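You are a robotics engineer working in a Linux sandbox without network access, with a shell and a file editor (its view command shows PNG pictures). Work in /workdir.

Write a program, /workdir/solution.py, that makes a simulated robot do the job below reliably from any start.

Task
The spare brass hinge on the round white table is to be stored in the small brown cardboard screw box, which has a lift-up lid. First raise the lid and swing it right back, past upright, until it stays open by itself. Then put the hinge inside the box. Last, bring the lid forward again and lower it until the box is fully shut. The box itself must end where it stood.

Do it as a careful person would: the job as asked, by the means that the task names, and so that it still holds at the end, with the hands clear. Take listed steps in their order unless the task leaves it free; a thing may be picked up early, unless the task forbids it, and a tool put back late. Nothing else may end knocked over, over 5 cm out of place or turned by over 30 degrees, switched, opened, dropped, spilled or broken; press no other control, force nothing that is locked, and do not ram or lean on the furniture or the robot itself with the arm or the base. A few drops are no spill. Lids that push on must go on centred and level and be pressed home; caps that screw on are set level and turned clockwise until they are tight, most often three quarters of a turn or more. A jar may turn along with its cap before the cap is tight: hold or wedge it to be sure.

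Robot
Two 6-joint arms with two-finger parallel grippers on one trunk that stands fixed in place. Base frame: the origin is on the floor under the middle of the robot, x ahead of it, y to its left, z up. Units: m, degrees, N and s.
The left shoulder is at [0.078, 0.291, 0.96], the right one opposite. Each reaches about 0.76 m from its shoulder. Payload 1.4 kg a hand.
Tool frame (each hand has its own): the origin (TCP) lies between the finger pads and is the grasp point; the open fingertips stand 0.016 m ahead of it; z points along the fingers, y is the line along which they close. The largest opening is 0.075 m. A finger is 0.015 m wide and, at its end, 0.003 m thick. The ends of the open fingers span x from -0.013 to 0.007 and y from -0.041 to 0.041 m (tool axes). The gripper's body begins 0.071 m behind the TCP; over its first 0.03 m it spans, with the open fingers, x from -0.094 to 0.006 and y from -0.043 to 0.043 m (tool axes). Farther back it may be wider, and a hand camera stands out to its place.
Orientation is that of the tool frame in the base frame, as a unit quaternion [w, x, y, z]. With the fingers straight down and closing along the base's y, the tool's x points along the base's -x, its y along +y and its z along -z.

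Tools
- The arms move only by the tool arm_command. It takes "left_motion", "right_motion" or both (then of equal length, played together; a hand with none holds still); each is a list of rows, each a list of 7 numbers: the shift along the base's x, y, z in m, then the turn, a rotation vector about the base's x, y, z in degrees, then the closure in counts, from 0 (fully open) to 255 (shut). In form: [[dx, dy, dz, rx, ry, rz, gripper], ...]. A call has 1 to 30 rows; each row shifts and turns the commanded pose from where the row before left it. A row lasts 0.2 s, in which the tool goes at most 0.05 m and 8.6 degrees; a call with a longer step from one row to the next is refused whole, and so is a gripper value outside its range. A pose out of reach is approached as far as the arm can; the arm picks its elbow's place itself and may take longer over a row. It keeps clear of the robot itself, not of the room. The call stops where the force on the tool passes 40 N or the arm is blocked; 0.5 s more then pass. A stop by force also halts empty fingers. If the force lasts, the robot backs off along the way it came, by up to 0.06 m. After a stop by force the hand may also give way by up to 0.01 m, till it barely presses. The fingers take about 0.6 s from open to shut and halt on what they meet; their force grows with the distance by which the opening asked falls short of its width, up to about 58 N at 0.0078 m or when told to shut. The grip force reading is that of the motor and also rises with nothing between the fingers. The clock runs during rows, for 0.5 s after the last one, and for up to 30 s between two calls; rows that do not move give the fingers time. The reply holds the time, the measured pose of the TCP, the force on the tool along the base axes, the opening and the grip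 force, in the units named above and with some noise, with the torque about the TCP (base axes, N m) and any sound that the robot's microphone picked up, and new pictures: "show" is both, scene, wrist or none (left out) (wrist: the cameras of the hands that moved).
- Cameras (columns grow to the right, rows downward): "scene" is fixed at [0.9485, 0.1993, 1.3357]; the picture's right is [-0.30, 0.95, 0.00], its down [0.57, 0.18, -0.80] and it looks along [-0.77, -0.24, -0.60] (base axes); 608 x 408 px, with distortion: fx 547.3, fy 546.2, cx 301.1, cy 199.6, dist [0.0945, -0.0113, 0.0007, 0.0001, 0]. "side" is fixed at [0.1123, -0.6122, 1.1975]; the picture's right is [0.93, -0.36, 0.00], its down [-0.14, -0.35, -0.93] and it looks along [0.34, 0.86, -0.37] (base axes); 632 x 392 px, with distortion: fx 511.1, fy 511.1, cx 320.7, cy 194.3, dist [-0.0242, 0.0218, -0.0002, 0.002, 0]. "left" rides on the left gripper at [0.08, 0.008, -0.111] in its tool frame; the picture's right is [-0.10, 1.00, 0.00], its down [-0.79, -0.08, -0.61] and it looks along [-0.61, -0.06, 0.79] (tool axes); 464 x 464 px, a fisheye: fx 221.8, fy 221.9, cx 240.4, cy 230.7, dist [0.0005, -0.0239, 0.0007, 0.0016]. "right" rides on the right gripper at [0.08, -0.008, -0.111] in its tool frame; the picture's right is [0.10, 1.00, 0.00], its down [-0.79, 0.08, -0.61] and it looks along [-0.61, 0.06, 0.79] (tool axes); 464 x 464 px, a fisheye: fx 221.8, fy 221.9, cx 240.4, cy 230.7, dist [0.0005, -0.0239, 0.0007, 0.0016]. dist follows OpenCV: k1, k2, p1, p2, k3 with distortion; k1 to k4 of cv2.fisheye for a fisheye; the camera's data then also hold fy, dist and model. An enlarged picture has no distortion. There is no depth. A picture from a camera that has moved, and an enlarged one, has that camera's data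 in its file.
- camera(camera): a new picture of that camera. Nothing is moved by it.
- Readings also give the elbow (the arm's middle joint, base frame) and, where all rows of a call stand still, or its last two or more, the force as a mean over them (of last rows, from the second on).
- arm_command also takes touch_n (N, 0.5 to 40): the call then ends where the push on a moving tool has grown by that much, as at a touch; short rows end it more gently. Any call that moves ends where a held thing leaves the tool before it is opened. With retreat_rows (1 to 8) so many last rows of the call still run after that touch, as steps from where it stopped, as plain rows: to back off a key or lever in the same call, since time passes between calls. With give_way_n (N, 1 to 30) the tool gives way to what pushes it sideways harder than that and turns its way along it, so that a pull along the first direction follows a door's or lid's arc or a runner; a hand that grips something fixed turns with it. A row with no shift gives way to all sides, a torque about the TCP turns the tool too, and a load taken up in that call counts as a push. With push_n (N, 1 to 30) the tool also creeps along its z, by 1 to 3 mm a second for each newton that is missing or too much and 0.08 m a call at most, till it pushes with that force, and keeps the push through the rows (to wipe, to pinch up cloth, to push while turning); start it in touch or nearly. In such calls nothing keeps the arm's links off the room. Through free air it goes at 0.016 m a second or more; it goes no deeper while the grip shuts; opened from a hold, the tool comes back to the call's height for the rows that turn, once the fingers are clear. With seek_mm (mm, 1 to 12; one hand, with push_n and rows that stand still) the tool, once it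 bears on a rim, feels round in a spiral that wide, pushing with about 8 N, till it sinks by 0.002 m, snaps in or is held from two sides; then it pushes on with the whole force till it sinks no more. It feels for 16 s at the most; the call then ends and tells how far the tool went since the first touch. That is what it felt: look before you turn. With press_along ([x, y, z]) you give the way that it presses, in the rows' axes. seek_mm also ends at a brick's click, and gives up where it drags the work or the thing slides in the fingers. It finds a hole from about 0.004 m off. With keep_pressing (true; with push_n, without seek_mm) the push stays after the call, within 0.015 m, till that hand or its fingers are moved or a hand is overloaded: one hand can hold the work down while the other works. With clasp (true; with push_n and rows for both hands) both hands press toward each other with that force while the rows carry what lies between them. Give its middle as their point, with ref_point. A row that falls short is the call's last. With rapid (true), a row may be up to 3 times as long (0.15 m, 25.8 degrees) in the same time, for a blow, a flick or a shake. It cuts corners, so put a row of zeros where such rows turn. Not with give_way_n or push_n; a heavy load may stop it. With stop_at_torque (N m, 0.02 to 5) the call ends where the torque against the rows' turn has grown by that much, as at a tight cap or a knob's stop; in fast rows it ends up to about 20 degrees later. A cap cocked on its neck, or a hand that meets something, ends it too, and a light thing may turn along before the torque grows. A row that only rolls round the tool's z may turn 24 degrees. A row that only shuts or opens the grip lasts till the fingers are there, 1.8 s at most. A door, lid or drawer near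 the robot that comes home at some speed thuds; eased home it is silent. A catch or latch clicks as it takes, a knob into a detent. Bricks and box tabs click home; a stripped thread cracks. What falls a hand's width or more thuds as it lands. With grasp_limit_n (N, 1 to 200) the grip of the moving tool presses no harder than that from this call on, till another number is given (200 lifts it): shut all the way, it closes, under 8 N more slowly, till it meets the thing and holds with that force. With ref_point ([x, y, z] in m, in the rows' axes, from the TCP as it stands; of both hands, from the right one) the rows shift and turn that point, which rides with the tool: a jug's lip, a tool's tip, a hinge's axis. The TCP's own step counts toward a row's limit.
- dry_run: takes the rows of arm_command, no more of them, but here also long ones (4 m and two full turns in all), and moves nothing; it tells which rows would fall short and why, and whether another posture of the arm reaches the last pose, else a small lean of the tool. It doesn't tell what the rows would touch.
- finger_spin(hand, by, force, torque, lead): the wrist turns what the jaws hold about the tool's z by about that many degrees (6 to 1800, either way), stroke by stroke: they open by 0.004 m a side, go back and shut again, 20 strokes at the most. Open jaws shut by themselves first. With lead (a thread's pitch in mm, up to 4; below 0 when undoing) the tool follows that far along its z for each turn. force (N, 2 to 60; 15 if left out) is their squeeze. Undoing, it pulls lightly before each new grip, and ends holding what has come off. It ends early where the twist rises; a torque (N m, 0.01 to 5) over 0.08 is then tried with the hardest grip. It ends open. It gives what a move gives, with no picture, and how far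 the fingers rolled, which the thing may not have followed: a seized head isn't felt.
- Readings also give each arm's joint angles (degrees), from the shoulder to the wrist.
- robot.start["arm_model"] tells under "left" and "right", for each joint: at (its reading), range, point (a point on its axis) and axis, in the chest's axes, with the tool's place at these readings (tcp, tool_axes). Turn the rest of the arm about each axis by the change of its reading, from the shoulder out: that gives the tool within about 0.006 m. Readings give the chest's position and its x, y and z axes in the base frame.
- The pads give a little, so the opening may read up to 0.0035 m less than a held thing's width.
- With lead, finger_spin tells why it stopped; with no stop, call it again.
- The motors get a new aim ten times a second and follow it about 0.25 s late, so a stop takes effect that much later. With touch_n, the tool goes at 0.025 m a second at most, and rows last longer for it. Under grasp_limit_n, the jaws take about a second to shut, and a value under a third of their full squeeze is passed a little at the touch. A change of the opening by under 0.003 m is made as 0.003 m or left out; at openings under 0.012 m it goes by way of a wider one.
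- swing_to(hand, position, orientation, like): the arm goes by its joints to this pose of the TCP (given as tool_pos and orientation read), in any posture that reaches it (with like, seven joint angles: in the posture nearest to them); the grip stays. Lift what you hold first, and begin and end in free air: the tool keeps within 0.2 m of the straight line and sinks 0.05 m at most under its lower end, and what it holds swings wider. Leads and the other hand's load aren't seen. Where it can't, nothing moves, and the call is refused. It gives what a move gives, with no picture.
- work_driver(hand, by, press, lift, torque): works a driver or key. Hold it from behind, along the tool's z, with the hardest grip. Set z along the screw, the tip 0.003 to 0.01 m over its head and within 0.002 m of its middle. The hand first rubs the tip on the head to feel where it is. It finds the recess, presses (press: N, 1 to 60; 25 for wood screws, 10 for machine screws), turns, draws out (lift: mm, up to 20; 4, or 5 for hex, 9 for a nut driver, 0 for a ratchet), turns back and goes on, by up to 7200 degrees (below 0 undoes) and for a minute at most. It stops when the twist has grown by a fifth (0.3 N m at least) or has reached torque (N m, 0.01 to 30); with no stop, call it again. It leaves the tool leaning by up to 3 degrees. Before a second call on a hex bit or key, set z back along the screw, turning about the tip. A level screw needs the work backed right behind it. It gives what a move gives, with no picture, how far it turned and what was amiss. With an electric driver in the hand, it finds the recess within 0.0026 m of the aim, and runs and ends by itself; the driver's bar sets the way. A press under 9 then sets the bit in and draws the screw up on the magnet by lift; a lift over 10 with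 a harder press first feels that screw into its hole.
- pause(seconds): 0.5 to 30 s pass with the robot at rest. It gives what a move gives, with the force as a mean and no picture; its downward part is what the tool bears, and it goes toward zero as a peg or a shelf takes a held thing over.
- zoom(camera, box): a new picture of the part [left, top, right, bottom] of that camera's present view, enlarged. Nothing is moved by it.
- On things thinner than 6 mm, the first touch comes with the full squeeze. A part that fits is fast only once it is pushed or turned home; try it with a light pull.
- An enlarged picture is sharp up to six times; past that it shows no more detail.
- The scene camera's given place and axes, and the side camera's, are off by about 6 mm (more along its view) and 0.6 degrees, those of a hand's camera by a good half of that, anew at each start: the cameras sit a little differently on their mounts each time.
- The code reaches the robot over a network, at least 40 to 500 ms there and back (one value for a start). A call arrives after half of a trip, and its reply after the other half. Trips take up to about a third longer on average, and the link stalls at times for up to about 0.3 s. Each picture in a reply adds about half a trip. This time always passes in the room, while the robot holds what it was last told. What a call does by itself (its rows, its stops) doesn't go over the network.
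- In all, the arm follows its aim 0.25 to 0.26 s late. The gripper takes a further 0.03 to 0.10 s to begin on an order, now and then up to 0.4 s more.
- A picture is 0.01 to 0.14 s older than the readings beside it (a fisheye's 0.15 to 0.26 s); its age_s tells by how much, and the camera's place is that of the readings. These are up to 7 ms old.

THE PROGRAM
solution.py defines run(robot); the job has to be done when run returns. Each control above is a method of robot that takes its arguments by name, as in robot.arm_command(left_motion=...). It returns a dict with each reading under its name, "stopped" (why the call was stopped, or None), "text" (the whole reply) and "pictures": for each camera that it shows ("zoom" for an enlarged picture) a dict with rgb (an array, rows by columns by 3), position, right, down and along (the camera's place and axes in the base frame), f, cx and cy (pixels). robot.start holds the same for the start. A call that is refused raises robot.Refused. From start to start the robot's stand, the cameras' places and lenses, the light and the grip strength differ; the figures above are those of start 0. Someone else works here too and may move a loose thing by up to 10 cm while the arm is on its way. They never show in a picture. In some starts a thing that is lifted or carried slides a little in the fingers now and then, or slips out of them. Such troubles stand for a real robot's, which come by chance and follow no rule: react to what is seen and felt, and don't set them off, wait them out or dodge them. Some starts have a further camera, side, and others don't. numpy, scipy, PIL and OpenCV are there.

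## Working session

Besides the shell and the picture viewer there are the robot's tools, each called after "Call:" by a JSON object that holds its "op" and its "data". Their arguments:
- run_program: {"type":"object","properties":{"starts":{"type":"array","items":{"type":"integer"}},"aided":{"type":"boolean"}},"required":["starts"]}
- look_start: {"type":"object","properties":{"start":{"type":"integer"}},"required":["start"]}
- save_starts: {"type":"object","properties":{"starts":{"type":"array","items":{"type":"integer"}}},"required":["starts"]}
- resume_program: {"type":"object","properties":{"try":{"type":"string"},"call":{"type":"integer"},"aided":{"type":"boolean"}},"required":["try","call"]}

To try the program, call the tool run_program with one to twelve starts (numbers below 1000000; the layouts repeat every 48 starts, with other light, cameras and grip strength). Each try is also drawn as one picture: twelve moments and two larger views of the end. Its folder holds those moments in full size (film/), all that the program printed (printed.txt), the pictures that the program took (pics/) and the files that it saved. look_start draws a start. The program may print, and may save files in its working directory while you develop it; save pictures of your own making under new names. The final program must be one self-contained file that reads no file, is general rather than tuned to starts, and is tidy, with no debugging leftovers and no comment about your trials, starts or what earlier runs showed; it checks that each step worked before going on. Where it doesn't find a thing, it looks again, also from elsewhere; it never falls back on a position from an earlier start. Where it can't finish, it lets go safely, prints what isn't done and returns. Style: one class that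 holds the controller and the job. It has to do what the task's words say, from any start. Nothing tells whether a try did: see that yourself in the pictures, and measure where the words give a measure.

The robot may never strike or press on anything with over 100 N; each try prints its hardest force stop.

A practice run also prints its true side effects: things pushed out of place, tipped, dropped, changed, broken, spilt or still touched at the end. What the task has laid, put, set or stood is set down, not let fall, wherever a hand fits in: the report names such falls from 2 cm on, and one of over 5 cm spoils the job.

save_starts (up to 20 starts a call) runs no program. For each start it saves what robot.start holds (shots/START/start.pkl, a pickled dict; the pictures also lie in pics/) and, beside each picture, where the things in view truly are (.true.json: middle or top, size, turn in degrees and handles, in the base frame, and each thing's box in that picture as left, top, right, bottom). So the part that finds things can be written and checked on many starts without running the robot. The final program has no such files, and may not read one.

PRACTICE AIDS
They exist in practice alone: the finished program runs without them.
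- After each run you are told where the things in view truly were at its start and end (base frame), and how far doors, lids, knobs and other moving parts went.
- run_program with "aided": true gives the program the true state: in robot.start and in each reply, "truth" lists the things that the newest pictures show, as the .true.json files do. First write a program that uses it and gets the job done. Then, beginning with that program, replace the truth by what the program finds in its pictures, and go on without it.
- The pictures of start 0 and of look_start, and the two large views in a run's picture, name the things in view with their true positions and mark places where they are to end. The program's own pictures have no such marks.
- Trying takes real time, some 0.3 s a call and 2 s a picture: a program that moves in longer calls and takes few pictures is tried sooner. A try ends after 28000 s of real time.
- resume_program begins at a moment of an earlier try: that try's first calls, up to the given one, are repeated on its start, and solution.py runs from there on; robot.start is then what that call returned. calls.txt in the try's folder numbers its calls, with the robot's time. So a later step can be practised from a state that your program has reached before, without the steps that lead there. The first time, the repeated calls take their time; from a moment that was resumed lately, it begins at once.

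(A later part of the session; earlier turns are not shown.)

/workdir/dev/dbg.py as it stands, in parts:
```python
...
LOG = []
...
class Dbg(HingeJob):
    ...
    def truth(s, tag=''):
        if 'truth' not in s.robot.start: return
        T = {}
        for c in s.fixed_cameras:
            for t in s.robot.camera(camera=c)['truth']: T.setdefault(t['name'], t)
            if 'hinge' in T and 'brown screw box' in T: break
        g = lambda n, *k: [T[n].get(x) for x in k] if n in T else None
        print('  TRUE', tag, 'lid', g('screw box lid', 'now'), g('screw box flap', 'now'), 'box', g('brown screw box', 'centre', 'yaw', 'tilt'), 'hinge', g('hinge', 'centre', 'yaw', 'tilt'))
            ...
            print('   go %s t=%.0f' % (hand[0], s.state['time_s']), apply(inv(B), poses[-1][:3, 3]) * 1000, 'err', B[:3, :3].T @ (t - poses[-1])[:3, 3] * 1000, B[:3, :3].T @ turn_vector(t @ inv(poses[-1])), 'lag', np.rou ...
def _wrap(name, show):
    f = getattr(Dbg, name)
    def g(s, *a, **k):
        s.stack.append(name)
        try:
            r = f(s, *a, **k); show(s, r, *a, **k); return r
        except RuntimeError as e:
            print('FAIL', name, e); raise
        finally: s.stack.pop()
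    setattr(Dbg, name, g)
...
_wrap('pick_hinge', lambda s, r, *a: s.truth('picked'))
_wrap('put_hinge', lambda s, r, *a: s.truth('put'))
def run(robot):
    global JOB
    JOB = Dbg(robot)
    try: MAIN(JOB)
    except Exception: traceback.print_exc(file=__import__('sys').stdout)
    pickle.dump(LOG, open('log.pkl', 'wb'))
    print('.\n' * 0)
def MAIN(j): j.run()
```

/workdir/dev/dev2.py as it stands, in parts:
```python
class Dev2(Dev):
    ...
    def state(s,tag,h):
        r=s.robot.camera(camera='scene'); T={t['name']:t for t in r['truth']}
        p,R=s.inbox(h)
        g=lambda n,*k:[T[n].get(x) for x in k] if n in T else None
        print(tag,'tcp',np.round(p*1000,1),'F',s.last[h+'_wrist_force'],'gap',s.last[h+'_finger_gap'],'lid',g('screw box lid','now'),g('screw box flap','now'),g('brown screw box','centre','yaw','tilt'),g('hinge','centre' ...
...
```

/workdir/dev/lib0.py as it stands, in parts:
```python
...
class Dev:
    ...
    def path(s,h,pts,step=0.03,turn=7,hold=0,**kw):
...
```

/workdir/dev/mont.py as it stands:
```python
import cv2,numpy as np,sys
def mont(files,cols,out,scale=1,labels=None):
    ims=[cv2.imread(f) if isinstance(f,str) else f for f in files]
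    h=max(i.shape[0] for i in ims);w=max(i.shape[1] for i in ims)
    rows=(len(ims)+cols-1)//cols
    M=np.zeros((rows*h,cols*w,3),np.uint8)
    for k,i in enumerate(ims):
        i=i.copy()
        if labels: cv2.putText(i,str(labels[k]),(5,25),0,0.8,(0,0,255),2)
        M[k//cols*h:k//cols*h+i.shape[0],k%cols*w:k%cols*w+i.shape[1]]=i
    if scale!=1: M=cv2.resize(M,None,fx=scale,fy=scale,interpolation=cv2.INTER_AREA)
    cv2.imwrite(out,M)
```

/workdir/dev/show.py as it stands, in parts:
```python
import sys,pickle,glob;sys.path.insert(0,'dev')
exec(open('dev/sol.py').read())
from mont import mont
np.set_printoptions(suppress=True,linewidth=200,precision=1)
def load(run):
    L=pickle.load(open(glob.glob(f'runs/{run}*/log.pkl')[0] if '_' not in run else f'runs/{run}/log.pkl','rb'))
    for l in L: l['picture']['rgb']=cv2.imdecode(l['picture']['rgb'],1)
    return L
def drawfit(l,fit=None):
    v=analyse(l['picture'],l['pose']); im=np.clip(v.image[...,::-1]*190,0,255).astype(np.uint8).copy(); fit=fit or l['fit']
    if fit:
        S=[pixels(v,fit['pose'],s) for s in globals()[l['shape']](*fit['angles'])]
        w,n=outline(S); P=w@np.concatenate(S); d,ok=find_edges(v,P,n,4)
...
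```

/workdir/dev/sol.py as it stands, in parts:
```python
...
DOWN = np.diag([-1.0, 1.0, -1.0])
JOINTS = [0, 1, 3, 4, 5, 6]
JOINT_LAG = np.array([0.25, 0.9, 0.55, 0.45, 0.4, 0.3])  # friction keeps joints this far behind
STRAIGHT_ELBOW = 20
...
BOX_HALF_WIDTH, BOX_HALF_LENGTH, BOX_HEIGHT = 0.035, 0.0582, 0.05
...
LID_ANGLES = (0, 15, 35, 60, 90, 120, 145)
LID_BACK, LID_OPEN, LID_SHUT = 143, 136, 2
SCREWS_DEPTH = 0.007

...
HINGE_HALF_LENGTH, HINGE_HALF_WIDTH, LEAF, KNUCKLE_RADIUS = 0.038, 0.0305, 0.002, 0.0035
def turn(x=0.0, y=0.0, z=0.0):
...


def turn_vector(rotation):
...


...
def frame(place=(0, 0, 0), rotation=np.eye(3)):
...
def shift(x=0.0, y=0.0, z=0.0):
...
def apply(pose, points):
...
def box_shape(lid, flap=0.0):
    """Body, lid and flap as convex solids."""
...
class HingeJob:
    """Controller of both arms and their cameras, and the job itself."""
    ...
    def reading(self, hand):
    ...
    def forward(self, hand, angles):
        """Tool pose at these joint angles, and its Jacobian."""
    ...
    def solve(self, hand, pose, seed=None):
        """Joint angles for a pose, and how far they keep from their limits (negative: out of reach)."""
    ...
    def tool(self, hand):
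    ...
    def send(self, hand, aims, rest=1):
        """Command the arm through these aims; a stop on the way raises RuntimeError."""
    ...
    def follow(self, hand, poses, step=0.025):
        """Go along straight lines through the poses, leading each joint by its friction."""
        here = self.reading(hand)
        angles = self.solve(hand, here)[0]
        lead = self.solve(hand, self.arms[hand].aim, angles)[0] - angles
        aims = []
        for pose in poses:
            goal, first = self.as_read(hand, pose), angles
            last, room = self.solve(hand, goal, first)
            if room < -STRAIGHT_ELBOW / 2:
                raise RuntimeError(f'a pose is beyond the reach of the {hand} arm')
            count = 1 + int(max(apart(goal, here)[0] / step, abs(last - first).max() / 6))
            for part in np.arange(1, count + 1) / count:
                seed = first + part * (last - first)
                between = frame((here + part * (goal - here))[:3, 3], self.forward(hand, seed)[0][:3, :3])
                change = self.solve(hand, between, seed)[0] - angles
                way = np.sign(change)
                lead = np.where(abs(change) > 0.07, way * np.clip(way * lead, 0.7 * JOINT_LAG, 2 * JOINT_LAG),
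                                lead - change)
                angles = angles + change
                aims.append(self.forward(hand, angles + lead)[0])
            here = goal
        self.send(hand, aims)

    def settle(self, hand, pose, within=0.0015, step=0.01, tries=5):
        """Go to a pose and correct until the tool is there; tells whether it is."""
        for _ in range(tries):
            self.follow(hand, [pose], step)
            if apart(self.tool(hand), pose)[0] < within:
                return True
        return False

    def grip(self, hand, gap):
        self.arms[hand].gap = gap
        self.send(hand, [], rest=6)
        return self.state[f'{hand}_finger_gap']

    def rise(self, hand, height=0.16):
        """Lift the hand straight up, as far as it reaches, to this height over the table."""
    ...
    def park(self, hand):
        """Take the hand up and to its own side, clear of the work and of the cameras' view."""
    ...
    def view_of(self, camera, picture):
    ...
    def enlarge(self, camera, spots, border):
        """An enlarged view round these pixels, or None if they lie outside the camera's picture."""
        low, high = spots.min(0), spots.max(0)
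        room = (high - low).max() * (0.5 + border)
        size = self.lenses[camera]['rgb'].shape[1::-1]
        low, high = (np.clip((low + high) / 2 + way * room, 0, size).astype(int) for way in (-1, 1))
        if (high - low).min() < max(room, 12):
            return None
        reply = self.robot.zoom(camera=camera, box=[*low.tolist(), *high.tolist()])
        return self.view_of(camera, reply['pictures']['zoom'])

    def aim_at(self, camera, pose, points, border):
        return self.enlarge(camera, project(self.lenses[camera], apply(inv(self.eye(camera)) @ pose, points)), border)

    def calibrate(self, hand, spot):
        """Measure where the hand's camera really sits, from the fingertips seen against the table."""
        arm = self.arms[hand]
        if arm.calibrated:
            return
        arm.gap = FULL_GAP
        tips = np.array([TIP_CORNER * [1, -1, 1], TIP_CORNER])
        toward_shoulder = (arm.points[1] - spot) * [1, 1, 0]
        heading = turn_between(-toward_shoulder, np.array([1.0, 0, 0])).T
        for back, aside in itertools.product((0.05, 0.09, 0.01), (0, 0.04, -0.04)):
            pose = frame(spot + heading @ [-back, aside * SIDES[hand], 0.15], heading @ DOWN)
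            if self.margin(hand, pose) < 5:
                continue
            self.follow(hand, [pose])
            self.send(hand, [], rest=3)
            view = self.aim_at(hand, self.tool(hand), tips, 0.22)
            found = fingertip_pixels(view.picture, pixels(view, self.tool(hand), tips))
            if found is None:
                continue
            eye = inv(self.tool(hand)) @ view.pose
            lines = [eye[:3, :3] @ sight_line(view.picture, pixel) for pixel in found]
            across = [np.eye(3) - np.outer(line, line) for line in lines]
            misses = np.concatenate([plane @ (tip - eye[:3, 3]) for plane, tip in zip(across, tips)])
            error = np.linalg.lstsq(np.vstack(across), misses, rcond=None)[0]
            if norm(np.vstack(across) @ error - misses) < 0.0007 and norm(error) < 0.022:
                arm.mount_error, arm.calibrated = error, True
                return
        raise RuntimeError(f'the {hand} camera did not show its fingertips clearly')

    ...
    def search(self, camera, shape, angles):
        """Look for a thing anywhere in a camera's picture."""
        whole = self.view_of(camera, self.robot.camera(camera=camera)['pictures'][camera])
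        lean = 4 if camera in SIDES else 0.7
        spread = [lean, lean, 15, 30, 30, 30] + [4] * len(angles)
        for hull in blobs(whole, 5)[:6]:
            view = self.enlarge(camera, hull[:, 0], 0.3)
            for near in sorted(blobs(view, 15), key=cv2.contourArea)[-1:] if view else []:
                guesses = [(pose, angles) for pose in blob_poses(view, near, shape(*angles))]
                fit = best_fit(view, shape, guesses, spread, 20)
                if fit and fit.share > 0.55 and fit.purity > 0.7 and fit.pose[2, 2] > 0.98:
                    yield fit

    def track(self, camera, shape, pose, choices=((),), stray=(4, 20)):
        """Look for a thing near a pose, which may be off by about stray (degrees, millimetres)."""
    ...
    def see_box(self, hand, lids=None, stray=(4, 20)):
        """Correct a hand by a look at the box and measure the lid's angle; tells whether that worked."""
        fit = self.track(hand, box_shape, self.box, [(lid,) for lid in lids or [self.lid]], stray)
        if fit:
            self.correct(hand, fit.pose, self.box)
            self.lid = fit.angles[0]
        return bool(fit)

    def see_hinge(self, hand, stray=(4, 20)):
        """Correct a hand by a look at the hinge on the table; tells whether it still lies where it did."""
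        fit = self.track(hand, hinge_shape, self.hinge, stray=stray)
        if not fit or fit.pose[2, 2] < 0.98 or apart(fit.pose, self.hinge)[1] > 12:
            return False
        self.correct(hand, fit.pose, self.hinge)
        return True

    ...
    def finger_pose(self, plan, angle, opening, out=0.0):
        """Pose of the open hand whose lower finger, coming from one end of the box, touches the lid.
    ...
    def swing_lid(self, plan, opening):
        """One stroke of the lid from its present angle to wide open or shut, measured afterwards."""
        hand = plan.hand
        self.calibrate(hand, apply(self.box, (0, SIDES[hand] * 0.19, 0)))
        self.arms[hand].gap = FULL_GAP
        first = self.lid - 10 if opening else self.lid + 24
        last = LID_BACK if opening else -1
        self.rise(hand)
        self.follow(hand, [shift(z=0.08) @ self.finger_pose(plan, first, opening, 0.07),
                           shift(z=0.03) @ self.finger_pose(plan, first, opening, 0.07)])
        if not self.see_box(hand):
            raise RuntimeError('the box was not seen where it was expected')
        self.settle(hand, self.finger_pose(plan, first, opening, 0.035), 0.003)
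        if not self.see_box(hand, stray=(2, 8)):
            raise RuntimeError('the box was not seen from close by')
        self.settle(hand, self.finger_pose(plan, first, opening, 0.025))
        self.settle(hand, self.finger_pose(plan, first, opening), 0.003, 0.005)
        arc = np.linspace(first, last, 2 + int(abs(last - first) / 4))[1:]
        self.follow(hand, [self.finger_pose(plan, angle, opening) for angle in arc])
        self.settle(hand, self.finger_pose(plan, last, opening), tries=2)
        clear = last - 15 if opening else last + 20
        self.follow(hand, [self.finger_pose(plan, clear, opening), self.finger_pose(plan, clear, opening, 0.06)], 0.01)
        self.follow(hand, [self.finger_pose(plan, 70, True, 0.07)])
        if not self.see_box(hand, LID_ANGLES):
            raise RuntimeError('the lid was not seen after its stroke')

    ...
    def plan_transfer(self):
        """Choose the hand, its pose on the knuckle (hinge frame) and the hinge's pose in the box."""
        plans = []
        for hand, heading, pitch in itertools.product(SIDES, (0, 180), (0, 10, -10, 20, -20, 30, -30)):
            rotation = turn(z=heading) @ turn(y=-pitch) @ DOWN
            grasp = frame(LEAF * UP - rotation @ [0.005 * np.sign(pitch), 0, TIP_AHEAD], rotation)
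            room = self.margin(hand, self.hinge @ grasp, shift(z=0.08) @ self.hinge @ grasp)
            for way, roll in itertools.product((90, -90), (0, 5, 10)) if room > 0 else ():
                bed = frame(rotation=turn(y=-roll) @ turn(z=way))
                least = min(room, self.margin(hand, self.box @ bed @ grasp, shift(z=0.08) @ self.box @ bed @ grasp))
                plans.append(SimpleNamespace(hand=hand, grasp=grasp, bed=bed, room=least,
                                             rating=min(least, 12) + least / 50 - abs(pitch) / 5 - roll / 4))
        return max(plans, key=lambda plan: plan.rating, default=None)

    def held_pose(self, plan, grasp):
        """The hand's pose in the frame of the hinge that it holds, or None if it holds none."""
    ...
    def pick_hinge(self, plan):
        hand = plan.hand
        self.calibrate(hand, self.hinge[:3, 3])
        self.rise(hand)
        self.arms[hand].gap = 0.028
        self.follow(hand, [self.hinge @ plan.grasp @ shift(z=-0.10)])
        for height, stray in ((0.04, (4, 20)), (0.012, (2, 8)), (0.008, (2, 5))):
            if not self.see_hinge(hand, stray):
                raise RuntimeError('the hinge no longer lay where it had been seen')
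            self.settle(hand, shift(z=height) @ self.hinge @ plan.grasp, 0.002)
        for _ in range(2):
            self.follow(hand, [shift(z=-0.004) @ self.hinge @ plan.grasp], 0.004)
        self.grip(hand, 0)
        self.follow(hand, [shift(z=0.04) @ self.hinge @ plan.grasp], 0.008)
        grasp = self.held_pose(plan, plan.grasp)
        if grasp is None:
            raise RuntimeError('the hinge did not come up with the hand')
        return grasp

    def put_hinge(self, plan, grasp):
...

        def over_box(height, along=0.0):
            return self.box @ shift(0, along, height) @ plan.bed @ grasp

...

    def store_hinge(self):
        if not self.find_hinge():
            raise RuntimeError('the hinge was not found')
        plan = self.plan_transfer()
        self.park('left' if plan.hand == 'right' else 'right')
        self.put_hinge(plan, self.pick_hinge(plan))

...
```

```bash
cd /workdir; cat runs/012_start3/printed.txt | head -8
```

```text
   go l t=3 [ 277.9  350.7 1000. ] err [-0.   1.   0.3] [0.  0.3 0. ] lag [-0.   0.3 -0.  -0.  -0.6 -0. ] Fz -2.2 gap 0.0749
[ 41.8  60.6  53.2  66.2  90.  101.8]
J1: 1.70>0.68,0.66  1.95>1.31,1.38  2.20>1.28,1.26  2.45>1.48,1.48  2.70>1.44,1.41  2.95>1.74,1.78  3.20>2.09,2.14  3.45>2.78,2.76  3.70>2.64,2.66  3.45>2.60,2.44  3.20>2.63,2.75  2.95>2.52,2.78  2.70>2.51,2.54  2.45>2.48,2.50  2.20>2.58,2.55  1.95>2.50,2.56  1.70>2.50,2.47  1.45>2.34,2.38  1.20>2.19,2.11  0.95>1.96,1.98  0.70>1.89,1.92  0.45>1.54,1.51  0.20>1.27,1.24  
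J2: 0.49>0.21,0.31  0.74>0.81,0.79  0.99>0.87,0.84  1.24>1.16,1.13  1.49>1.30,1.41  1.74>1.88,1.97  1.99>1.65,1.76  2.24>2.20,2.30  2.49>2.19,2.29  2.24>2.26,2.38  1.99>2.12,2.08  1.74>2.07,2.02  1.49>1.67,1.44  1.24>1.14,1.10  0.99>0.90,0.93  0.74>0.77,0.77  0.49>0.81,0.86  0.24>0.48,0.40  -0.01>0.44,0.45  -0.26>-0.06,-0.43  -0.51>-0.50,-0.49  -0.76>-0.63,-0.93  -1.01>-0.71,-0.61  
J3: -0.01>-0.22,-0.50  0.24>-0.02,-0.02  0.49>-0.11,-0.21  0.74>0.30,0.30  0.99>0.06,0.25  1.24>1.28,0.95  1.49>1.01,0.99  1.74>1.89,2.15  1.99>1.84,1.78  1.74>2.02,1.97  1.49>1.56,1.53  1.24>1.67,1.61  0.99>0.57,0.53  0.74>0.74,0.53  0.49>-0.64,-0.73  0.24>-0.60,-0.55  -0.01>-0.23,0.06  -0.26>-0.15,-0.26  -0.51>-0.54,-0.66  -0.76>-0.91,-0.72  -1.01>-0.84,-0.93  -1.26>-0.95,-0.91  -1.51>-2.09,-2.13  
J0: 0.33>0.01,0.02  0.58>0.30,0.30  0.83>0.46,0.46  1.08>0.85,0.87  1.33>1.16,1.17  1.58>1.32,1.33  1.83>1.47,1.48  2.08>1.88,1.88  2.33>2.00,2.00  2.08>2.04,2.08  1.83>1.77,1.77  1.58>1.70,1.72  1.33>1.53,1.52  1.08>1.24,1.23  0.83>1.17,1.16  0.58>0.82,0.81  0.33>0.54,0.52  0.08>0.19,0.18  -0.17>-0.08,-0.05  -0.42>-0.27,-0.26  -0.67>-0.47,-0.49  -0.92>-0.72,-0.73  -1.17>-1.01,-0.99  
J4: -0.03>-0.04,-0.04  0.22>0.07,0.07  0.47>0.18,0.29  0.72>0.29,0.25  0.97>0.65,0.51  1.22>0.51,0.51  1.47>1.34,1.34  1.72>1.41,1.30  1.97>1.30,1.30  1.72>1.45,1.45  1.47>1.45,1.45  1.22>1.23,1.23  0.97>1.19,1.19  0.72>0.80,0.80  0.47>0.72,0.72  0.22>0.33,0.33  -0.03>0.36,0.36  -0.28>0.03,-0.00  -0.53>-0.33,-0.33  -0.78>-0.33,-0.33  -1.03>-0.58,-0.58  -1.28>-1.05,-1.05  -1.53>-1.38,-1.38  
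step 0.004 dx 0.000 [-2.6 -0.  -5. ][-2.6  0.  -5.1][-2.6  0.  -5.2] [ 0.1  0.9 -0.2 -0.   0.2 -0. ]
```

```bash
cd /workdir; cat > dev/m2.py <<'EOF'
def MAIN(j):
    h='right'; j.park('left')
    j.box=frame((.55,-.17,.72),turn(z=15))
    P=j.box@shift(z=.085)@frame(rotation=turn(z=-90)@DOWN)
    HingeJob.follow(j,h,[P]); q=lambda:j.solve(h,j.reading(h))[0]
    print(j.solve(h,P)[0])
    def rep(G,tag):
        g=j.solve(h,G)[0]; r=np.array(j.state[h+'_joint angles'])[JOINTS]
        print(tag,'err',j.box[:3,:3].T@(j.tool(h)-G)[:3,3]*1000,'aim',(j.solve(h,j.arms[h].aim)[0]-g)[1:4],'read',(r-g)[1:4],'ik',(q()-g)[1:4],'fk-read',(j.forward(h,r)[0]-j.reading(h))[:3,3]*1000,j.state['right_wrist_force'])
    for mode in ('lead','plain'):
      for dx in (0,.003,-.003,0,.01,-.01):
        G=j.box@shift(x=dx)@inv(j.box)@P
        if mode=='lead':
            HingeJob.follow(j,h,[shift(z=.05)@P,shift(z=.025)@P]); rep(shift(z=.025)@P,'  up')
            HingeJob.follow(j,h,[G],.01)
        else:
            j.send(h,[shift(z=z)@P for z in(.025,.05,.04,.025)]); rep(shift(z=.025)@P,'  up')
            j.send(h,[(shift(z=.025)@P)*(1-t)+G*t for t in(.33,.66,1)])
        rep(G,'%s %.3f'%(mode,dx))
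EOF
cat dev/sol.py dev/dbg.py dev/m2.py > solution.py
```

```text
(no output)
```

Call:
{"op": "run_program", "data": {"starts": [3], "aided": true}}

```text
start 3: the program ran to its end; ended at 52 s after 26 calls; force stops 0; side effects: none; picture: runs/013_start3/film.png
truly, at the start (base frame, m): screw box lid middle [0.408, 0.069, 0.771], turned to -0.0 degrees (shut 0.0, open 150.0); hinge middle [0.47, -0.076, 0.723], turned 90.0 degrees; brown screw box middle [0.41, 0.07, 0.745], turned 120.0 degrees; screw box flap middle [0.446, 0.091, 0.77], turned to 4.0 degrees (shut 90.0, open 0.0)
truly, at the end (base frame, m): screw box lid middle [0.408, 0.069, 0.771], turned to -0.0 degrees (shut 0.0, open 150.0); hinge middle [0.47, -0.076, 0.723], turned 90.0 degrees; brown screw box middle [0.41, 0.07, 0.745], turned 120.0 degrees; screw box flap middle [0.446, 0.091, 0.77], turned to 4.0 degrees (shut 90.0, open 0.0); long rail middle [0.53, -0.528, 0.81], turned -180.0 degrees; long rail middle [0.515, -0.531, 0.83], turned 180.0 degrees; mud kitchen frame middle [0.726, 0.271, 0.72], turned 121.0 degrees
truly, parts that move: screw box lid turns from 0 (shut) to 150 (open) degrees: -0 at the start, -0 to -0 on the way, -0 at the end; screw box flap turns from 90 (shut) to 0 (open) degrees: 4 at the start, 4 to 4 on the way, 4 at the end
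 [ 0.2  0.2 -0.4] [6.5, 1.5, 0.5]
lead -0.003 err [-1.1 -0.1  0.6] aim [ 0.6  0.4 -0.3] read [-0.3  0.5 -0.1] ik [-0.3  0.6 -0.2] fk-read [-0.  -0.2 -0.3] [-0.4, -0.7, 0.7]
  up err [ 1.6 -0.9  8.3] aim [-0.6  0.4 -0.3] read [-0.3 -1.3  1.1] ik [-0.4 -1.1  0.9] fk-read [-0.1 -0.2 -0.3] [-1.8, 0.4, 1.3]
lead 0.000 err [-2.2 -1.1 -5.4] aim [ 0.6  1.1 -0.9] read [-0.1  1.5 -1.2] ik [-0.3  1.7 -1.3] fk-read [ 0.2 -0.3 -0.1] [-6.8, -1.2, 1.3]
  up err [-1.1 -1.6  1.2] aim [-0.6  0.4 -0.3] read [-0.2  0.2  0.1] ik [-0.3  0.3  0.1] fk-read [ 0.   0.1 -0.8] [5.2, 1.1, 0.6]
lead 0.010 err [-1.1 -1.6 -0.2] aim [ 0.6 -0.4 -0.4] read [-1.   2.  -1.3] ik [-1.2  2.5 -1.6] fk-read [0.2 0.1 0.4] [-6.7, -0.1, 0.8]
  up err [-2.  -0.6 -2. ] aim [-0.6  0.4 -0.3] read [-0.7  1.7 -0.9] ik [-0.6  1.6 -0.9] fk-read [-0.  -0.5  0.4] [1.2, 0.5, -1.0]
lead -0.010 err [-2.2  0.7 -3.3] aim [-0.6  0.4 -0.3] read [-0.1  1.  -0.6] ik [-0.1  1.1 -0.6] fk-read [ 0.1  0.  -0.2] [7.6, 1.2, -0.8]
  up err [1.6 0.4 7.5] aim [0. 0. 0.] read [-1.   0.2 -0.1] ik [-1.1  0.4 -0.2] fk-read [ 0.2 -0.1  0. ] [0.0, -0.7, 2.2]
plain 0.000 err [ 1.4 -0.2  8.8] aim [0. 0. 0.] read [-1.2  0.4 -0.2] ik [-1.3  0.5 -0.1] fk-read [ 0.6 -0.3  0.1] [0.3, 0.3, 1.2]
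  up err [0.4 0.3 1.6] aim [0. 0. 0.] read [-0.4  0.5 -0.4] ik [-0.6  0.8 -0.6] fk-read [-0.1  0.1 -0.5] [2.9, 0.0, 0.4]
plain 0.003 err [1.6 0.  7.6] aim [0. 0. 0.] read [-1.1  0.5 -0.3] ik [-1.2  0.6 -0.3] fk-read [ 0.2  0.1 -0.1] [0.4, -0.2, 0.7]
  up err [-2.3 -0.4 -6.4] aim [0. 0. 0.] read [ 0.4  0.8 -0.5] ik [ 0.1  1.2 -0.8] fk-read [-0.2  0.2 -0.6] [8.2, 1.0, 0.1]
plain -0.003 err [-1.1  0.2 -4.8] aim [0. 0. 0.] read [ 0.4  0.2 -0.3] ik [ 0.5  0.2 -0.3] fk-read [ 0.3 -0.2  0.4] [6.7, 1.2, 0.3]
  up err [-0.6 -0.4 -3.7] aim [0. 0. 0.] read [ 0.2  0.5 -0.5] ik [ 0.2  0.5 -0.4] fk-read [ 0.  -0.  -0.3] [-4.9, -1.0, 0.1]
plain 0.000 err [ 1.1 -0.2  4.1] aim [0. 0. 0.] read [-0.5  0.2 -0.2] ik [-0.7  0.4 -0.3] fk-read [ 0.1 -0.3 -0.2] [-0.1, 0.1, 1.9]
  up err [-3.  -1.1 -6.6] aim [0. 0. 0.] read [ 0.1  1.4 -0.8] ik [ 0.   1.5 -0.9] fk-read [-0.2 -0.  -0.4] [4.7, 1.1, -0.2]
plain 0.010 err [-2.5 -0.2  4.2] aim [0. 0. 0.] read [-1.6  2.2 -0.9] ik [-1.9  2.8 -1.2] fk-read [0.7 0.1 0.3] [-9.6, -2.8, 0.2]
  up err [-1.8  0.3 -5. ] aim [0. 0. 0.] read [ 0.5  0.1 -0. ] ik [ 0.5  0.2 -0. ] fk-read [0.  0.4 0.3] [3.8, 0.7, 0.6]
plain -0.010 err [-2.2  0.6 -7.1] aim [0. 0. 0.] read [ 0.8  0.1 -0.2] ik [ 0.7  0.3 -0.3] fk-read [0.3 0.2 0. ] [8.7, 0.9, -2.1]
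```

```bash
cd /workdir; cat runs/013_start3/printed.txt | head -14
```

```text
   go l t=3 [ 277.9  350.7 1000. ] err [-0.3  0.8  0.1] [0.  0.3 0.1] lag [-0.   0.3 -0.1  0.  -0.6 -0.2] Fz -3.4 gap 0.0749
[ 9.9 64.4 45.8 69.8 90.  84.9]
  up err [ 0.6 -0.5  2.6] aim [-0.6  0.4 -0.3] read [ 0.2 -1.1  0.8] ik [ 0.1 -0.8  0.6] fk-read [0.2 0.  0.2] [4.2, 0.5, -0.3]
lead 0.000 err [-0.5 -0.4 -2.5] aim [ 0.6  1.1 -0.9] read [-0.   0.7 -0.7] ik [-0.1  0.7 -0.6] fk-read [-0.   0.  -0.3] [-0.8, 0.0, 1.4]
  up err [-0.4 -0.6 -1.7] aim [-0.6  0.4 -0.3] read [ 0.2 -0.1 -0. ] ik [ 0.1  0.1 -0.1] fk-read [ 0.5 -0.5  0.1] [1.5, -0.1, -0.4]
lead 0.003 err [-0.2 -1.5  0.3] aim [ 0.6  0.4 -0.3] read [-0.1  0.2 -0.1] ik [-0.1  0.1 -0. ] fk-read [-0.1 -0.1 -0.2] [0.6, 0.6, 2.0]
  up err [-0.9 -0.8  0. ] aim [-0.6  0.4 -0.3] read [-0.7  1.4 -0.9] ik [-0.8  1.5 -0.9] fk-read [ 0.2  0.2 -0.4] [6.5, 1.5, 0.5]
lead -0.003 err [-1.1 -0.1  0.6] aim [ 0.6  0.4 -0.3] read [-0.3  0.5 -0.1] ik [-0.3  0.6 -0.2] fk-read [-0.  -0.2 -0.3] [-0.4, -0.7, 0.7]
  up err [ 1.6 -0.9  8.3] aim [-0.6  0.4 -0.3] read [-0.3 -1.3  1.1] ik [-0.4 -1.1  0.9] fk-read [-0.1 -0.2 -0.3] [-1.8, 0.4, 1.3]
lead 0.000 err [-2.2 -1.1 -5.4] aim [ 0.6  1.1 -0.9] read [-0.1  1.5 -1.2] ik [-0.3  1.7 -1.3] fk-read [ 0.2 -0.3 -0.1] [-6.8, -1.2, 1.3]
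  up err [-1.1 -1.6  1.2] aim [-0.6  0.4 -0.3] read [-0.2  0.2  0.1] ik [-0.3  0.3  0.1] fk-read [ 0.   0.1 -0.8] [5.2, 1.1, 0.6]
lead 0.010 err [-1.1 -1.6 -0.2] aim [ 0.6 -0.4 -0.4] read [-1.   2.  -1.3] ik [-1.2  2.5 -1.6] fk-read [0.2 0.1 0.4] [-6.7, -0.1, 0.8]
  up err [-2.  -0.6 -2. ] aim [-0.6  0.4 -0.3] read [-0.7  1.7 -0.9] ik [-0.6  1.6 -0.9] fk-read [-0.  -0.5  0.4] [1.2, 0.5, -1.0]
lead -0.010 err [-2.2  0.7 -3.3] aim [-0.6  0.4 -0.3] read [-0.1  1.  -0.6] ik [-0.1  1.1 -0.6] fk-read [ 0.1  0.  -0.2] [7.6, 1.2, -0.8]
```

```bash
cd /workdir; cat > dev/m3.py <<'EOF'
def MAIN(j):
    h='right'; j.park('left')
    for pos,yaw in(((.55,-.17,.72),15),((.49,-.2,.72),0)):
      j.box=frame(pos,turn(z=yaw))
      P=j.box@shift(z=.07)@frame(rotation=turn(z=-90)@DOWN)
      for dx,dy in ((0,0),(.004,.003),(-.004,-.003),(.002,-.002)):
        G=j.box@shift(x=dx,y=dy)@inv(j.box)@P
        HingeJob.follow(j,h,[shift(z=.06)@P,shift(z=.025)@P]); s=''
        for k in range(12):
            e=(G-j.tool(h))[:3,3]; s+=str(-j.box[:3,:3].T@e*1000).replace('  ',' '); e[2]=-.003
            a=j.solve(h,j.arms[h].aim)[0]; J=j.forward(h,a)[1]
            a[[0,1,3]]+=np.degrees(np.linalg.solve(J[:3,[0,1,3]],e))
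            j.send(h,[j.forward(h,a)[0]],rest=1)
        print(s,turn_vector(j.tool(h)@inv(G)))
EOF
cat dev/sol.py dev/dbg.py dev/m3.py > solution.py
```

```text
(no output)
```

Call:
{"op": "run_program", "data": {"starts": [3], "aided": true}}

```text
start 3: the program ran to its end; ended at 151 s after 105 calls; force stops 0; side effects: none; picture: runs/014_start3/film.png
truly, at the start (base frame, m): screw box lid middle [0.408, 0.069, 0.771], turned to -0.0 degrees (shut 0.0, open 150.0); hinge middle [0.47, -0.076, 0.723], turned 90.0 degrees; brown screw box middle [0.41, 0.07, 0.745], turned 120.0 degrees; screw box flap middle [0.446, 0.091, 0.77], turned to 4.0 degrees (shut 90.0, open 0.0)
truly, at the end (base frame, m): screw box lid middle [0.408, 0.069, 0.771], turned to -0.0 degrees (shut 0.0, open 150.0); hinge middle [0.47, -0.076, 0.723], turned 90.0 degrees; brown screw box middle [0.41, 0.07, 0.745], turned 120.0 degrees; screw box flap middle [0.446, 0.091, 0.77], turned to 4.0 degrees (shut 90.0, open 0.0); long rail middle [0.53, -0.528, 0.81], turned -180.0 degrees; long rail middle [0.515, -0.531, 0.83], turned 180.0 degrees
truly, parts that move: screw box lid turns from 0 (shut) to 150 (open) degrees: -0 at the start, -0 to -0 on the way, -0 at the end; screw box flap turns from 90 (shut) to 0 (open) degrees: 4 at the start, 4 to 4 on the way, 4 at the end
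   go l t=3 [ 277.9  350.7 1000. ] err [-0.3  0.8  0.1] [0.  0.3 0.1] lag [-0.   0.3 -0.1  0.  -0.6 -0.2] Fz -3.4 gap 0.0749
[-1.4 0.9 27.5][-1.6 0.6 21.8][ 0.6 -0.6 18.6][ 2.3 -0.7 16.4][-0.5 -0.4 12. ][-0.5 -0.3 10.3][-1.1 0.1 6.3][-1.  0.3 2.2][ 2.6 -0.4 0. ][ 1.  0. -2.3][-0.1 0.2 -5.9][ 0.2 -0.3 -6.5] [ 0.1  1.4 -0.3]
[-3.5 -4.5 24.4][-1. -2.7 20.9][-1.1 -0.6 18.1][ 1.6 0.3 15.8][ 1.  0.3 12.7][-0.8 -0.1 9.3][-1.6 0.6 5.8][-0.1 0.5 1. ][ 0.2 0.2 -0.8][ 1.6 -0.2 -2.7][ 1.  0.2 -4.3][ -2.3  0.3 -11.3] [-0.3  0.2  0.4]
[ 3.8 2.2 21.9][ 0.4 1.5 19. ][-0.4 0.6 15.6][ 0.7 -0.9 15.2][-0.8 -0.2 10.3][-0.9 -0.5 9.2][-0.2 -0.1 5.8][1.2 0.4 4. ][ 0.9 -0.1 -1. ][-0.8 0.2 -3.1][-1.2 -0.3 -6.7][ -0.7 -0.1 -10.4] [-0.3  2.7 -0.6]
[ 0.9 4.2 25.5][-1.5 2.1 21.7][-2.3 1.3 18. ][ 2.1 -0.1 15.1][-0.8 -0.1 10.2][ 0.8 -0.2 9.5][-1.1 -0.2 4.4][-0.8 -0.2 1.8][ 1.5 -0.3 0.1][ 0.3 -0.5 -3. ][-1.6 0.1 -6.5][ -0.8 -0.1 -14. ] [ 0.2  1.  -0.7]
[ 2.1 2. 25.6][-1.3 0. 20.8][-2.7 -0.2 16.5][ 2.4 0.6 15.6][-0.4 -0.1 11.8][ 0. -0.3 9.8][0.7 0.1 7.2][-0.3 -0.6 4.8][ 0.2 -0.4 1.9][ 0.4 -0.3 -1.2][-1. -0.6 -5.1][-1.6 -0.4 -9.5] [-0.   1.6 -0.2]
[-2.4 -3.8 23.7][-0.3 -1.7 21.3][-0.4 -1.3 17.6][ 0.3 0.2 15.4][ 0.9 0. 13.1][-0.1 0.2 10.1][-0.9 0.1 6.1][-1.3 0.  1.5][-0.6 0.1 -0.6][-1.4 0.1 -5.2][ 2.3 0.6 -6.3][ 1.2 0.4 -9.1] [-0.1  0.4  0.1]
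[ 5.1 3. 25.3][-2.  0.5 19.4][-1.3 -0.7 17. ][ 1. -0.3 14.6][-0.6 -0.2 10.4][-1.1 -0.4 7.4][-0.6 -0.6 3.6][0.7 0.5 1.3][2.9 0.3 0.4][ 0.2 0.4 -4.3][-0.5 -0.6 -6.9][ -1.6 -0.2 -10.4] [-0.4  2.7 -0.2]
[-1.8 0.6 21.3][-1.5 0.7 19.8][-3.  0.5 14.4][ 1.4 0.3 12.7][ 2.2 0.2 11. ][0.9 0.3 8.9][-1.9 -0.1 3.6][ 0.2 -0.2 2.2][1.3 0.6 0.4][-1.  0.2 -4.4][-2. -0.4 -7.6][ -0.9 -0.2 -11.2] [-0.2  0.5  0.2]
```

```bash
cd /workdir; python3 - <<'EOF'
s=open('dev/sol.py').read()
def rep(a,b,n=1):
    global s
    assert s.count(a)>=1,a
    s=s.replace(a,b)
def between(a,b,new):
    global s
    i=s.index(a); j=s.index(b,i); s=s[:i]+new+s[j:]
rep("JOINT_LAG = np.array([0.25, 0.9, 0.55, 0.45, 0.4, 0.3])","JOINT_LAG = np.array([0.2, 0.7, 0.45, 0.35, 0.3, 0.25])")
rep("LID_BACK, LID_OPEN, LID_SHUT = 143, 136, 2\nSCREWS_DEPTH = 0.007","LID_BACK, LID_OPEN, LID_SHUT = 140, 136, 2\nSCREWS_TOP = 0.012\nENTRY_ROLL = 15")
rep("""                change = self.solve(hand, between, seed)[0] - angles
                way = np.sign(change)
                lead = np.where(abs(change) > 0.07, way * np.clip(way * lead, 0.7 * JOINT_LAG, 2 * JOINT_LAG),
                                lead - change)
""","""                change = self.solve(hand, between, seed)[0] - angles
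                lead = np.clip(lead + 2 * change, -JOINT_LAG, JOINT_LAG)
""")
between("    def settle(","    def grip(",'''    def settle(self, hand, pose, step=0.01):
        """Go to a pose, and correct what the readings show to be left."""
        aim = pose
        for _ in range(4):
            self.follow(hand, [aim], step)
            error = (pose - self.tool(hand))[:3, 3]
            if norm(error) < 0.003:
                return
            aim = frame(0.6 * error) @ aim

    def lower(self, hand, pose):
        """Sink to a pose in short steps, steering by shoulder and wrist; False if something bears the tool.

        The elbow is left alone: nearly straight, it follows small corrections only by jerks.
        """
        steering, heights = [0, 1, 3], []
        for _ in range(40):
            error = (pose - self.tool(hand))[:3, 3]
            if error[2] > -0.0015:
                return True
            sinking = norm(error[:2]) < 0.0025
            if sinking:
                heights.append(-error[2])
                if len(heights) > 3 and heights[-4] - heights[-1] < 0.002:
                    break
            step = np.r_[np.clip(0.7 * error[:2], -0.003, 0.003), -0.003 if sinking else -0.0007]
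            angles = self.solve(hand, self.arms[hand].aim)[0]
            angles[steering] += np.degrees(np.linalg.solve(self.forward(hand, angles)[1][:3, steering], step))
            self.send(hand, [self.forward(hand, angles)[0]])
        return False

''')
rep("""        room = (high - low).max() * (0.5 + border)
""","""        room = min((high - low).max() * (0.5 + border), 0.63 * self.lenses[camera]['f'])
""")
rep("""    def aim_at(self, camera, pose, points, border):
""","""    def come_to_rest(self):
        self.state = self.robot.pause(seconds=0.5)

    def aim_at(self, camera, pose, points, border):
""")
rep("""            self.send(hand, [], rest=3)
""","""            self.come_to_rest()
""")
rep("""        whole = self.view_of(""","""        self.come_to_rest()
        whole = self.view_of(""")
rep("""        fit = self.track(hand, box_shape, self.box,""","""        self.come_to_rest()
        fit = self.track(hand, box_shape, self.box,""")
rep("""        fit = self.track(hand, hinge_shape, self.hinge,""","""        self.come_to_rest()
        fit = self.track(hand, hinge_shape, self.hinge,""")
rep("""        hand = plan.hand
        if not 0.002""","""        hand = plan.hand
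        self.come_to_rest()
        if not 0.002""")
rep("opening, 0.035), 0.003)","opening, 0.04))")
rep("self.settle(hand, self.finger_pose(plan, first, opening), 0.003, 0.005)","self.follow(hand, [self.finger_pose(plan, first, opening)], 0.005)")
rep("        self.settle(hand, self.finger_pose(plan, last, opening), tries=2)\n","")
rep("last = LID_BACK if opening else -1","last = LID_BACK if opening else -2")
rep("itertools.product((90, -90), (0, 5, 10))","itertools.product((90, -90), (ENTRY_ROLL, -ENTRY_ROLL))")
rep(" - abs(pitch) / 5 - roll / 4))"," - abs(pitch) / 5))")
between("        for height, stray in ((0.04","        self.grip(hand, 0)\n",'''        for height, stray in ((0.05, (4, 20)), (0.02, (2, 8))):
            if not self.see_hinge(hand, stray):
                raise RuntimeError('the hinge no longer lay where it had been seen')
            self.follow(hand, [shift(z=height) @ self.hinge @ plan.grasp], 0.01)
        if not self.see_hinge(hand, (2, 8)):
            raise RuntimeError('the hinge no longer lay where it had been seen')
        self.lower(hand, shift(z=-0.006) @ self.hinge @ plan.grasp)
''')
between("        def over_box(","    def store_hinge",'''        def over_box(height, toward_high_edge=0.0, along=0.0):
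            return self.box @ shift(-toward_high_edge * np.sign(plan.bed[0, 2]), along, height) @ plan.bed @ grasp

        droop = HINGE_HALF_WIDTH * abs(plan.bed[0, 2])
        clear = BOX_HEIGHT + droop
        beside = 0.11 * np.sign(apply(inv(self.box), self.tool(hand)[:3, 3])[1])
        self.follow(hand, [over_box(clear + 0.015, along=beside)], 0.015)
        grasp = self.held_pose(plan, grasp)
        if grasp is None:
            raise RuntimeError('the hinge was lost on the way')
        for height, stray in ((0.03, (4, 20)), (0.012, (1.5, 5))):
            self.follow(hand, [over_box(clear + height, 0.003)], 0.01)
            if not self.see_box(hand, stray=stray):
                raise RuntimeError('the box was not seen past the hinge')
        for height, offset in ((BOX_HEIGHT + 0.002, 0.003), (BOX_HEIGHT - droop - 0.006, -0.002),
                               (SCREWS_TOP + droop, 0.001)):
            self.lower(hand, over_box(height, offset))
        self.grip(hand, 0.013)
        self.follow(hand, [self.tool(hand) @ shift(z=-0.055)], 0.008)
        self.rise(hand)

''')
open('dev/sol.py','w').write(s)
d=open('dev/dbg.py').read()
d=d.replace("def _wrap(name","""    def lower(s, hand, pose):
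        out = []; send = s.send
        def spy(*a, **k):
            try: send(*a, **k)
            finally: out.append('%.1f,%.0f,%.0f' % tuple(s.box[:3, :3].T @ (s.tool(hand) - pose)[:3, 3] * 1000))
        s.send = spy
        try: r = super().lower(hand, pose)
        finally: del s.send; print('   low', ' '.join(out), 'Fz', s.state[hand + '_wrist_force'][2])
        return r
    def keep(s, hand, tag):
        s.come_to_rest(); v = s.aim_at(hand, s.box, box_shape(0)[0], 0.1)
        LOG.append(dict(picture={k: (cv2.imencode('.png', x)[1] if k == 'rgb' else x) for k, x in v.picture.items()}, pose=v.pose, shape='box_shape', fit=None, box=s.box, tag=[tag])); print('   keep#%d' % (len(LOG) - 1))
def _wrap(name""")
d=d.replace("lambda s, r, *a: s.truth('put'))","lambda s, r, p, *a: (s.truth('put'), s.keep(p.hand, 'inside')))")
d=d.replace("    print('.\\n' * 0)\n","")
open('dev/dbg.py','w').write(d)
EOF
cat dev/sol.py dev/dbg.py > solution.py; python3 -c "import solution"
```

```text
(no output)
```

Call:
{"op": "run_program", "data": {"starts": [3], "aided": true}}

```text
start 3: the program ran to its end; ended at 64 s after 34 calls; force stops 0; side effects: none; picture: runs/015_start3/film.png
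truly, at the start (base frame, m): screw box lid middle [0.408, 0.069, 0.771], turned to -0.0 degrees (shut 0.0, open 150.0); hinge middle [0.47, -0.076, 0.723], turned 90.0 degrees; brown screw box middle [0.41, 0.07, 0.745], turned 120.0 degrees; screw box flap middle [0.446, 0.091, 0.77], turned to 4.0 degrees (shut 90.0, open 0.0)
truly, at the end (base frame, m): screw box lid middle [0.356, 0.037, 0.789], turned to 145.6 degrees (shut 0.0, open 150.0); hinge middle [0.47, -0.076, 0.723], turned 90.0 degrees; brown screw box middle [0.409, 0.068, 0.745], turned 121.0 degrees; wood screw middle [0.411, 0.036, 0.727], turned 121.0 degrees; wood screw middle [0.427, 0.048, 0.727], turned 122.0 degrees; wood screw middle [0.445, 0.057, 0.727], turned 120.0 degrees; wood screw middle [0.42, 0.041, 0.727], turned -61.0 degrees; wood screw middle [0.401, 0.033, 0.727], turned -61.0 degrees; screw box flap middle [0.325, 0.018, 0.814], turned to 0.3 degrees (shut 90.0, open 0.0); wood screw middle [0.435, 0.054, 0.727], turned -61.0 degrees; wood screw middle [0.383, 0.083, 0.727], turned 121.0 degrees; wood screw middle [0.398, 0.097, 0.727], turned 122.0 degrees; wood screw middle [0.417, 0.104, 0.727], turned 121.0 degrees; wood screw middle [0.391, 0.088, 0.727], turned -60.0 degrees; wood screw middle [0.373, 0.081, 0.727], turned -58.0 degrees; wood screw middle [0.408, 0.099, 0.727], turned -59.0 degrees
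truly, parts that move: screw box lid turns from 0 (shut) to 150 (open) degrees: -0 at the start, -0 to 145.6 on the way, 145.6 at the end; screw box flap turns from 90 (shut) to 0 (open) degrees: 4 at the start, 0.2 to 4 on the way, 0.3 at the end
ap 0.0749
   fit#3 box n=176 share 0.92 purity 0.96 [-1.2]
   corr left [ 3.5  0.9 -1.6] [ 0.1 -0.   0.4] tot [  5.1  -9.4 -25.2] [2.1 2.5 0.7]
   go l t=24 [48.7 68.4 78.7] err [-0.  -0.  -0.6] [0.1 0.1 0. ] lag [ 0.2  0.6 -0.4 -0.4  0.3  0.2] Fz 3.8 gap 0.0749
   go l t=26 [48.7 43.4 78.7] err [ 0.5  0.5 -0.6] [ 0. -0. -0.] lag [ 0.3  0.6 -0.4 -0.4  0.4  0.4] Fz 2.7 gap 0.0749
   go l t=36 [-83.3  34.7 138.4] err [-1.1  1.3 -3.1] [0.2 0.1 0.1] lag [0.1 0.1 0.  0.4 0.2 0.2] Fz 1.0 gap 0.0749
   go l t=39 [-69.2  96.3 151.5] err [-1.5  2.4 -1.9] [0.5 0.3 0.3] lag [-0.1 -0.3 -0.1 -0.  -0.6 -0.2] Fz -1.9 gap 0.0749
   go l t=41 [ -2.5 112.3 160.8] err [ 2.8  0.3 -0.3] [-0.1 -0.7 -0.1] lag [ 0.1  0.3 -0.  -0.4 -0.1  0.5] Fz 2.3 gap 0.0749
   fit#4 box n=38 share 0.83 purity 0.93 [147.8]
   corr left [-3.8  1.1 -0.1] [-0.6 -2.  -0.7] tot [  1.2 -10.3 -25.3] [2.6 0.5 0.1]
LID 147.8
  TRUE  lid [145.6] [0.3] box [[0.409, 0.068, 0.745], 121.0, 0] hinge [[0.47, -0.076, 0.723], 90.0, 0]
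   fit#5 hinge n=184 share 0.97 purity 0.97 []
HINGE [0.47, -0.094, 0.707] yaw 0.3
PLAN ('right', '[ 0.  0. 18.] [0. 0. 0.]', array([-11.8, -11.8,  89.4]), 22)
   go l t=52 [ 36.9 310.7 293.4] err [-0.6 -0.4 -1.9] [ 0.1  0.5 -0.2] lag [ 0.   0.4 -0.7  0.4  0.3 -0.2] Fz -3.1 gap 0.0749
   go r t=56 [ -71.2 -166.8  150. ] err [ 0.3  0.6 -0.7] [ 0.3  0.  -0.1] lag [ 0.2  0.5 -0.3  0.3 -0.1 -0.4] Fz 0.5 gap 0.0749
CAL right [-3.4 -3.8  9. ]
   go r t=60 [ -70.9 -166.1  160. ] err [-0.5  0.6 -2.3] [-0.   0.4  0. ] lag [ 0.1 -0.9 -0.4  0.3 -0.1 -0.3] Fz -0.9 gap 0.0749
   go r t=62 [ -21.3 -170.2  118. ] err [-0.9  0.4  1.4] [ 0.   0.  -0.1] lag [-0.2  1.1 -0.8  0.4  0.3  0.2] Fz -0.2 gap 0.0281
   fit#6 hinge n=91 share 0.52 purity 0.76 []
FAIL pick_hinge the hinge no longer lay where it had been seen
Traceback (most recent call last):
  File "solution.py", line 813, in run
    try: MAIN(JOB)
         ~~~~^^^^^
  File "solution.py", line 816, in MAIN
    def MAIN(j): j.run()
                 ~~~~~^^
  File "solution.py", line 739, in run
    self.store_hinge()
    ~~~~~~~~~~~~~~~~^^
  File "solution.py", line 734, in store_hinge
    self.put_hinge(plan, self.pick_hinge(plan))
                         ~~~~~~~~~~~~~~~^^^^^^
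  File "solution.py", line 794, in g
    r = f(s, *a, **k); show(s, r, *a, **k); return r
  File "solution.py", line 693, in pick_hinge
    raise RuntimeError('the hinge no longer lay where it had been seen')
RuntimeError: the hinge no longer lay where it had been seen
```

```bash
cd /workdir; python3 dev/show.py 3 .9 015:4,5,6; python3 - <<'EOF'
import sys;sys.path.insert(0,'dev')
exec(open('dev/show.py').read().split("if __name__")[0])
L=load('015')
for i in(3,4,6): p=L[i]['picture']; print({k:v for k,v in p.items() if k!='rgb'})
l=L[6]; print(turn_vector(inv(l['guesses'][0][0])@l['fit']['pose']),(l['fit']['pose']-l['guesses'][0][0])[:3,3]*1000,l['reach'])
EOF
grep -n zoom runs/015_start3/calls.txt | cut -c1-120
```

```text
{'position': array([0.3, 0.2, 0.8]), 'right': array([-0.1,  0.3, -0.9]), 'down': array([0.3, 0.9, 0.3]), 'along': array([ 0.9, -0.3, -0.2]), 'f': 405.2, 'cx': 153.0, 'cy': 505.5, 'age_s': 0.207}
{'position': array([0.2, 0.2, 0.9]), 'right': array([-0.1,  0.4, -0.9]), 'down': array([0.3, 0.9, 0.3]), 'along': array([ 0.9, -0.3, -0.2]), 'f': 108.2, 'cx': 231.8, 'cy': 231.8, 'age_s': 0.203}
{'position': array([ 0.4, -0.1,  0.9]), 'right': array([-0.1,  1. ,  0. ]), 'down': array([0.8, 0.1, 0.6]), 'along': array([ 0.6,  0.1, -0.8]), 'f': 742.8, 'cx': 212.6, 'cy': 509.9, 'age_s': 0.174}
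[ -8.7 -14.2  -3.9] [ 4.2 11.3 -9.4] 128
3:3 2.4 s zoom
4:4 3.3 s zoom
8:8 11.5 s zoom
11:11 18.4 s zoom
14:14 22.2 s zoom
22:22 42.7 s zoom
26:26 46.2 s zoom
30:30 58.1 s zoom
34:34 63.5 s zoom
```

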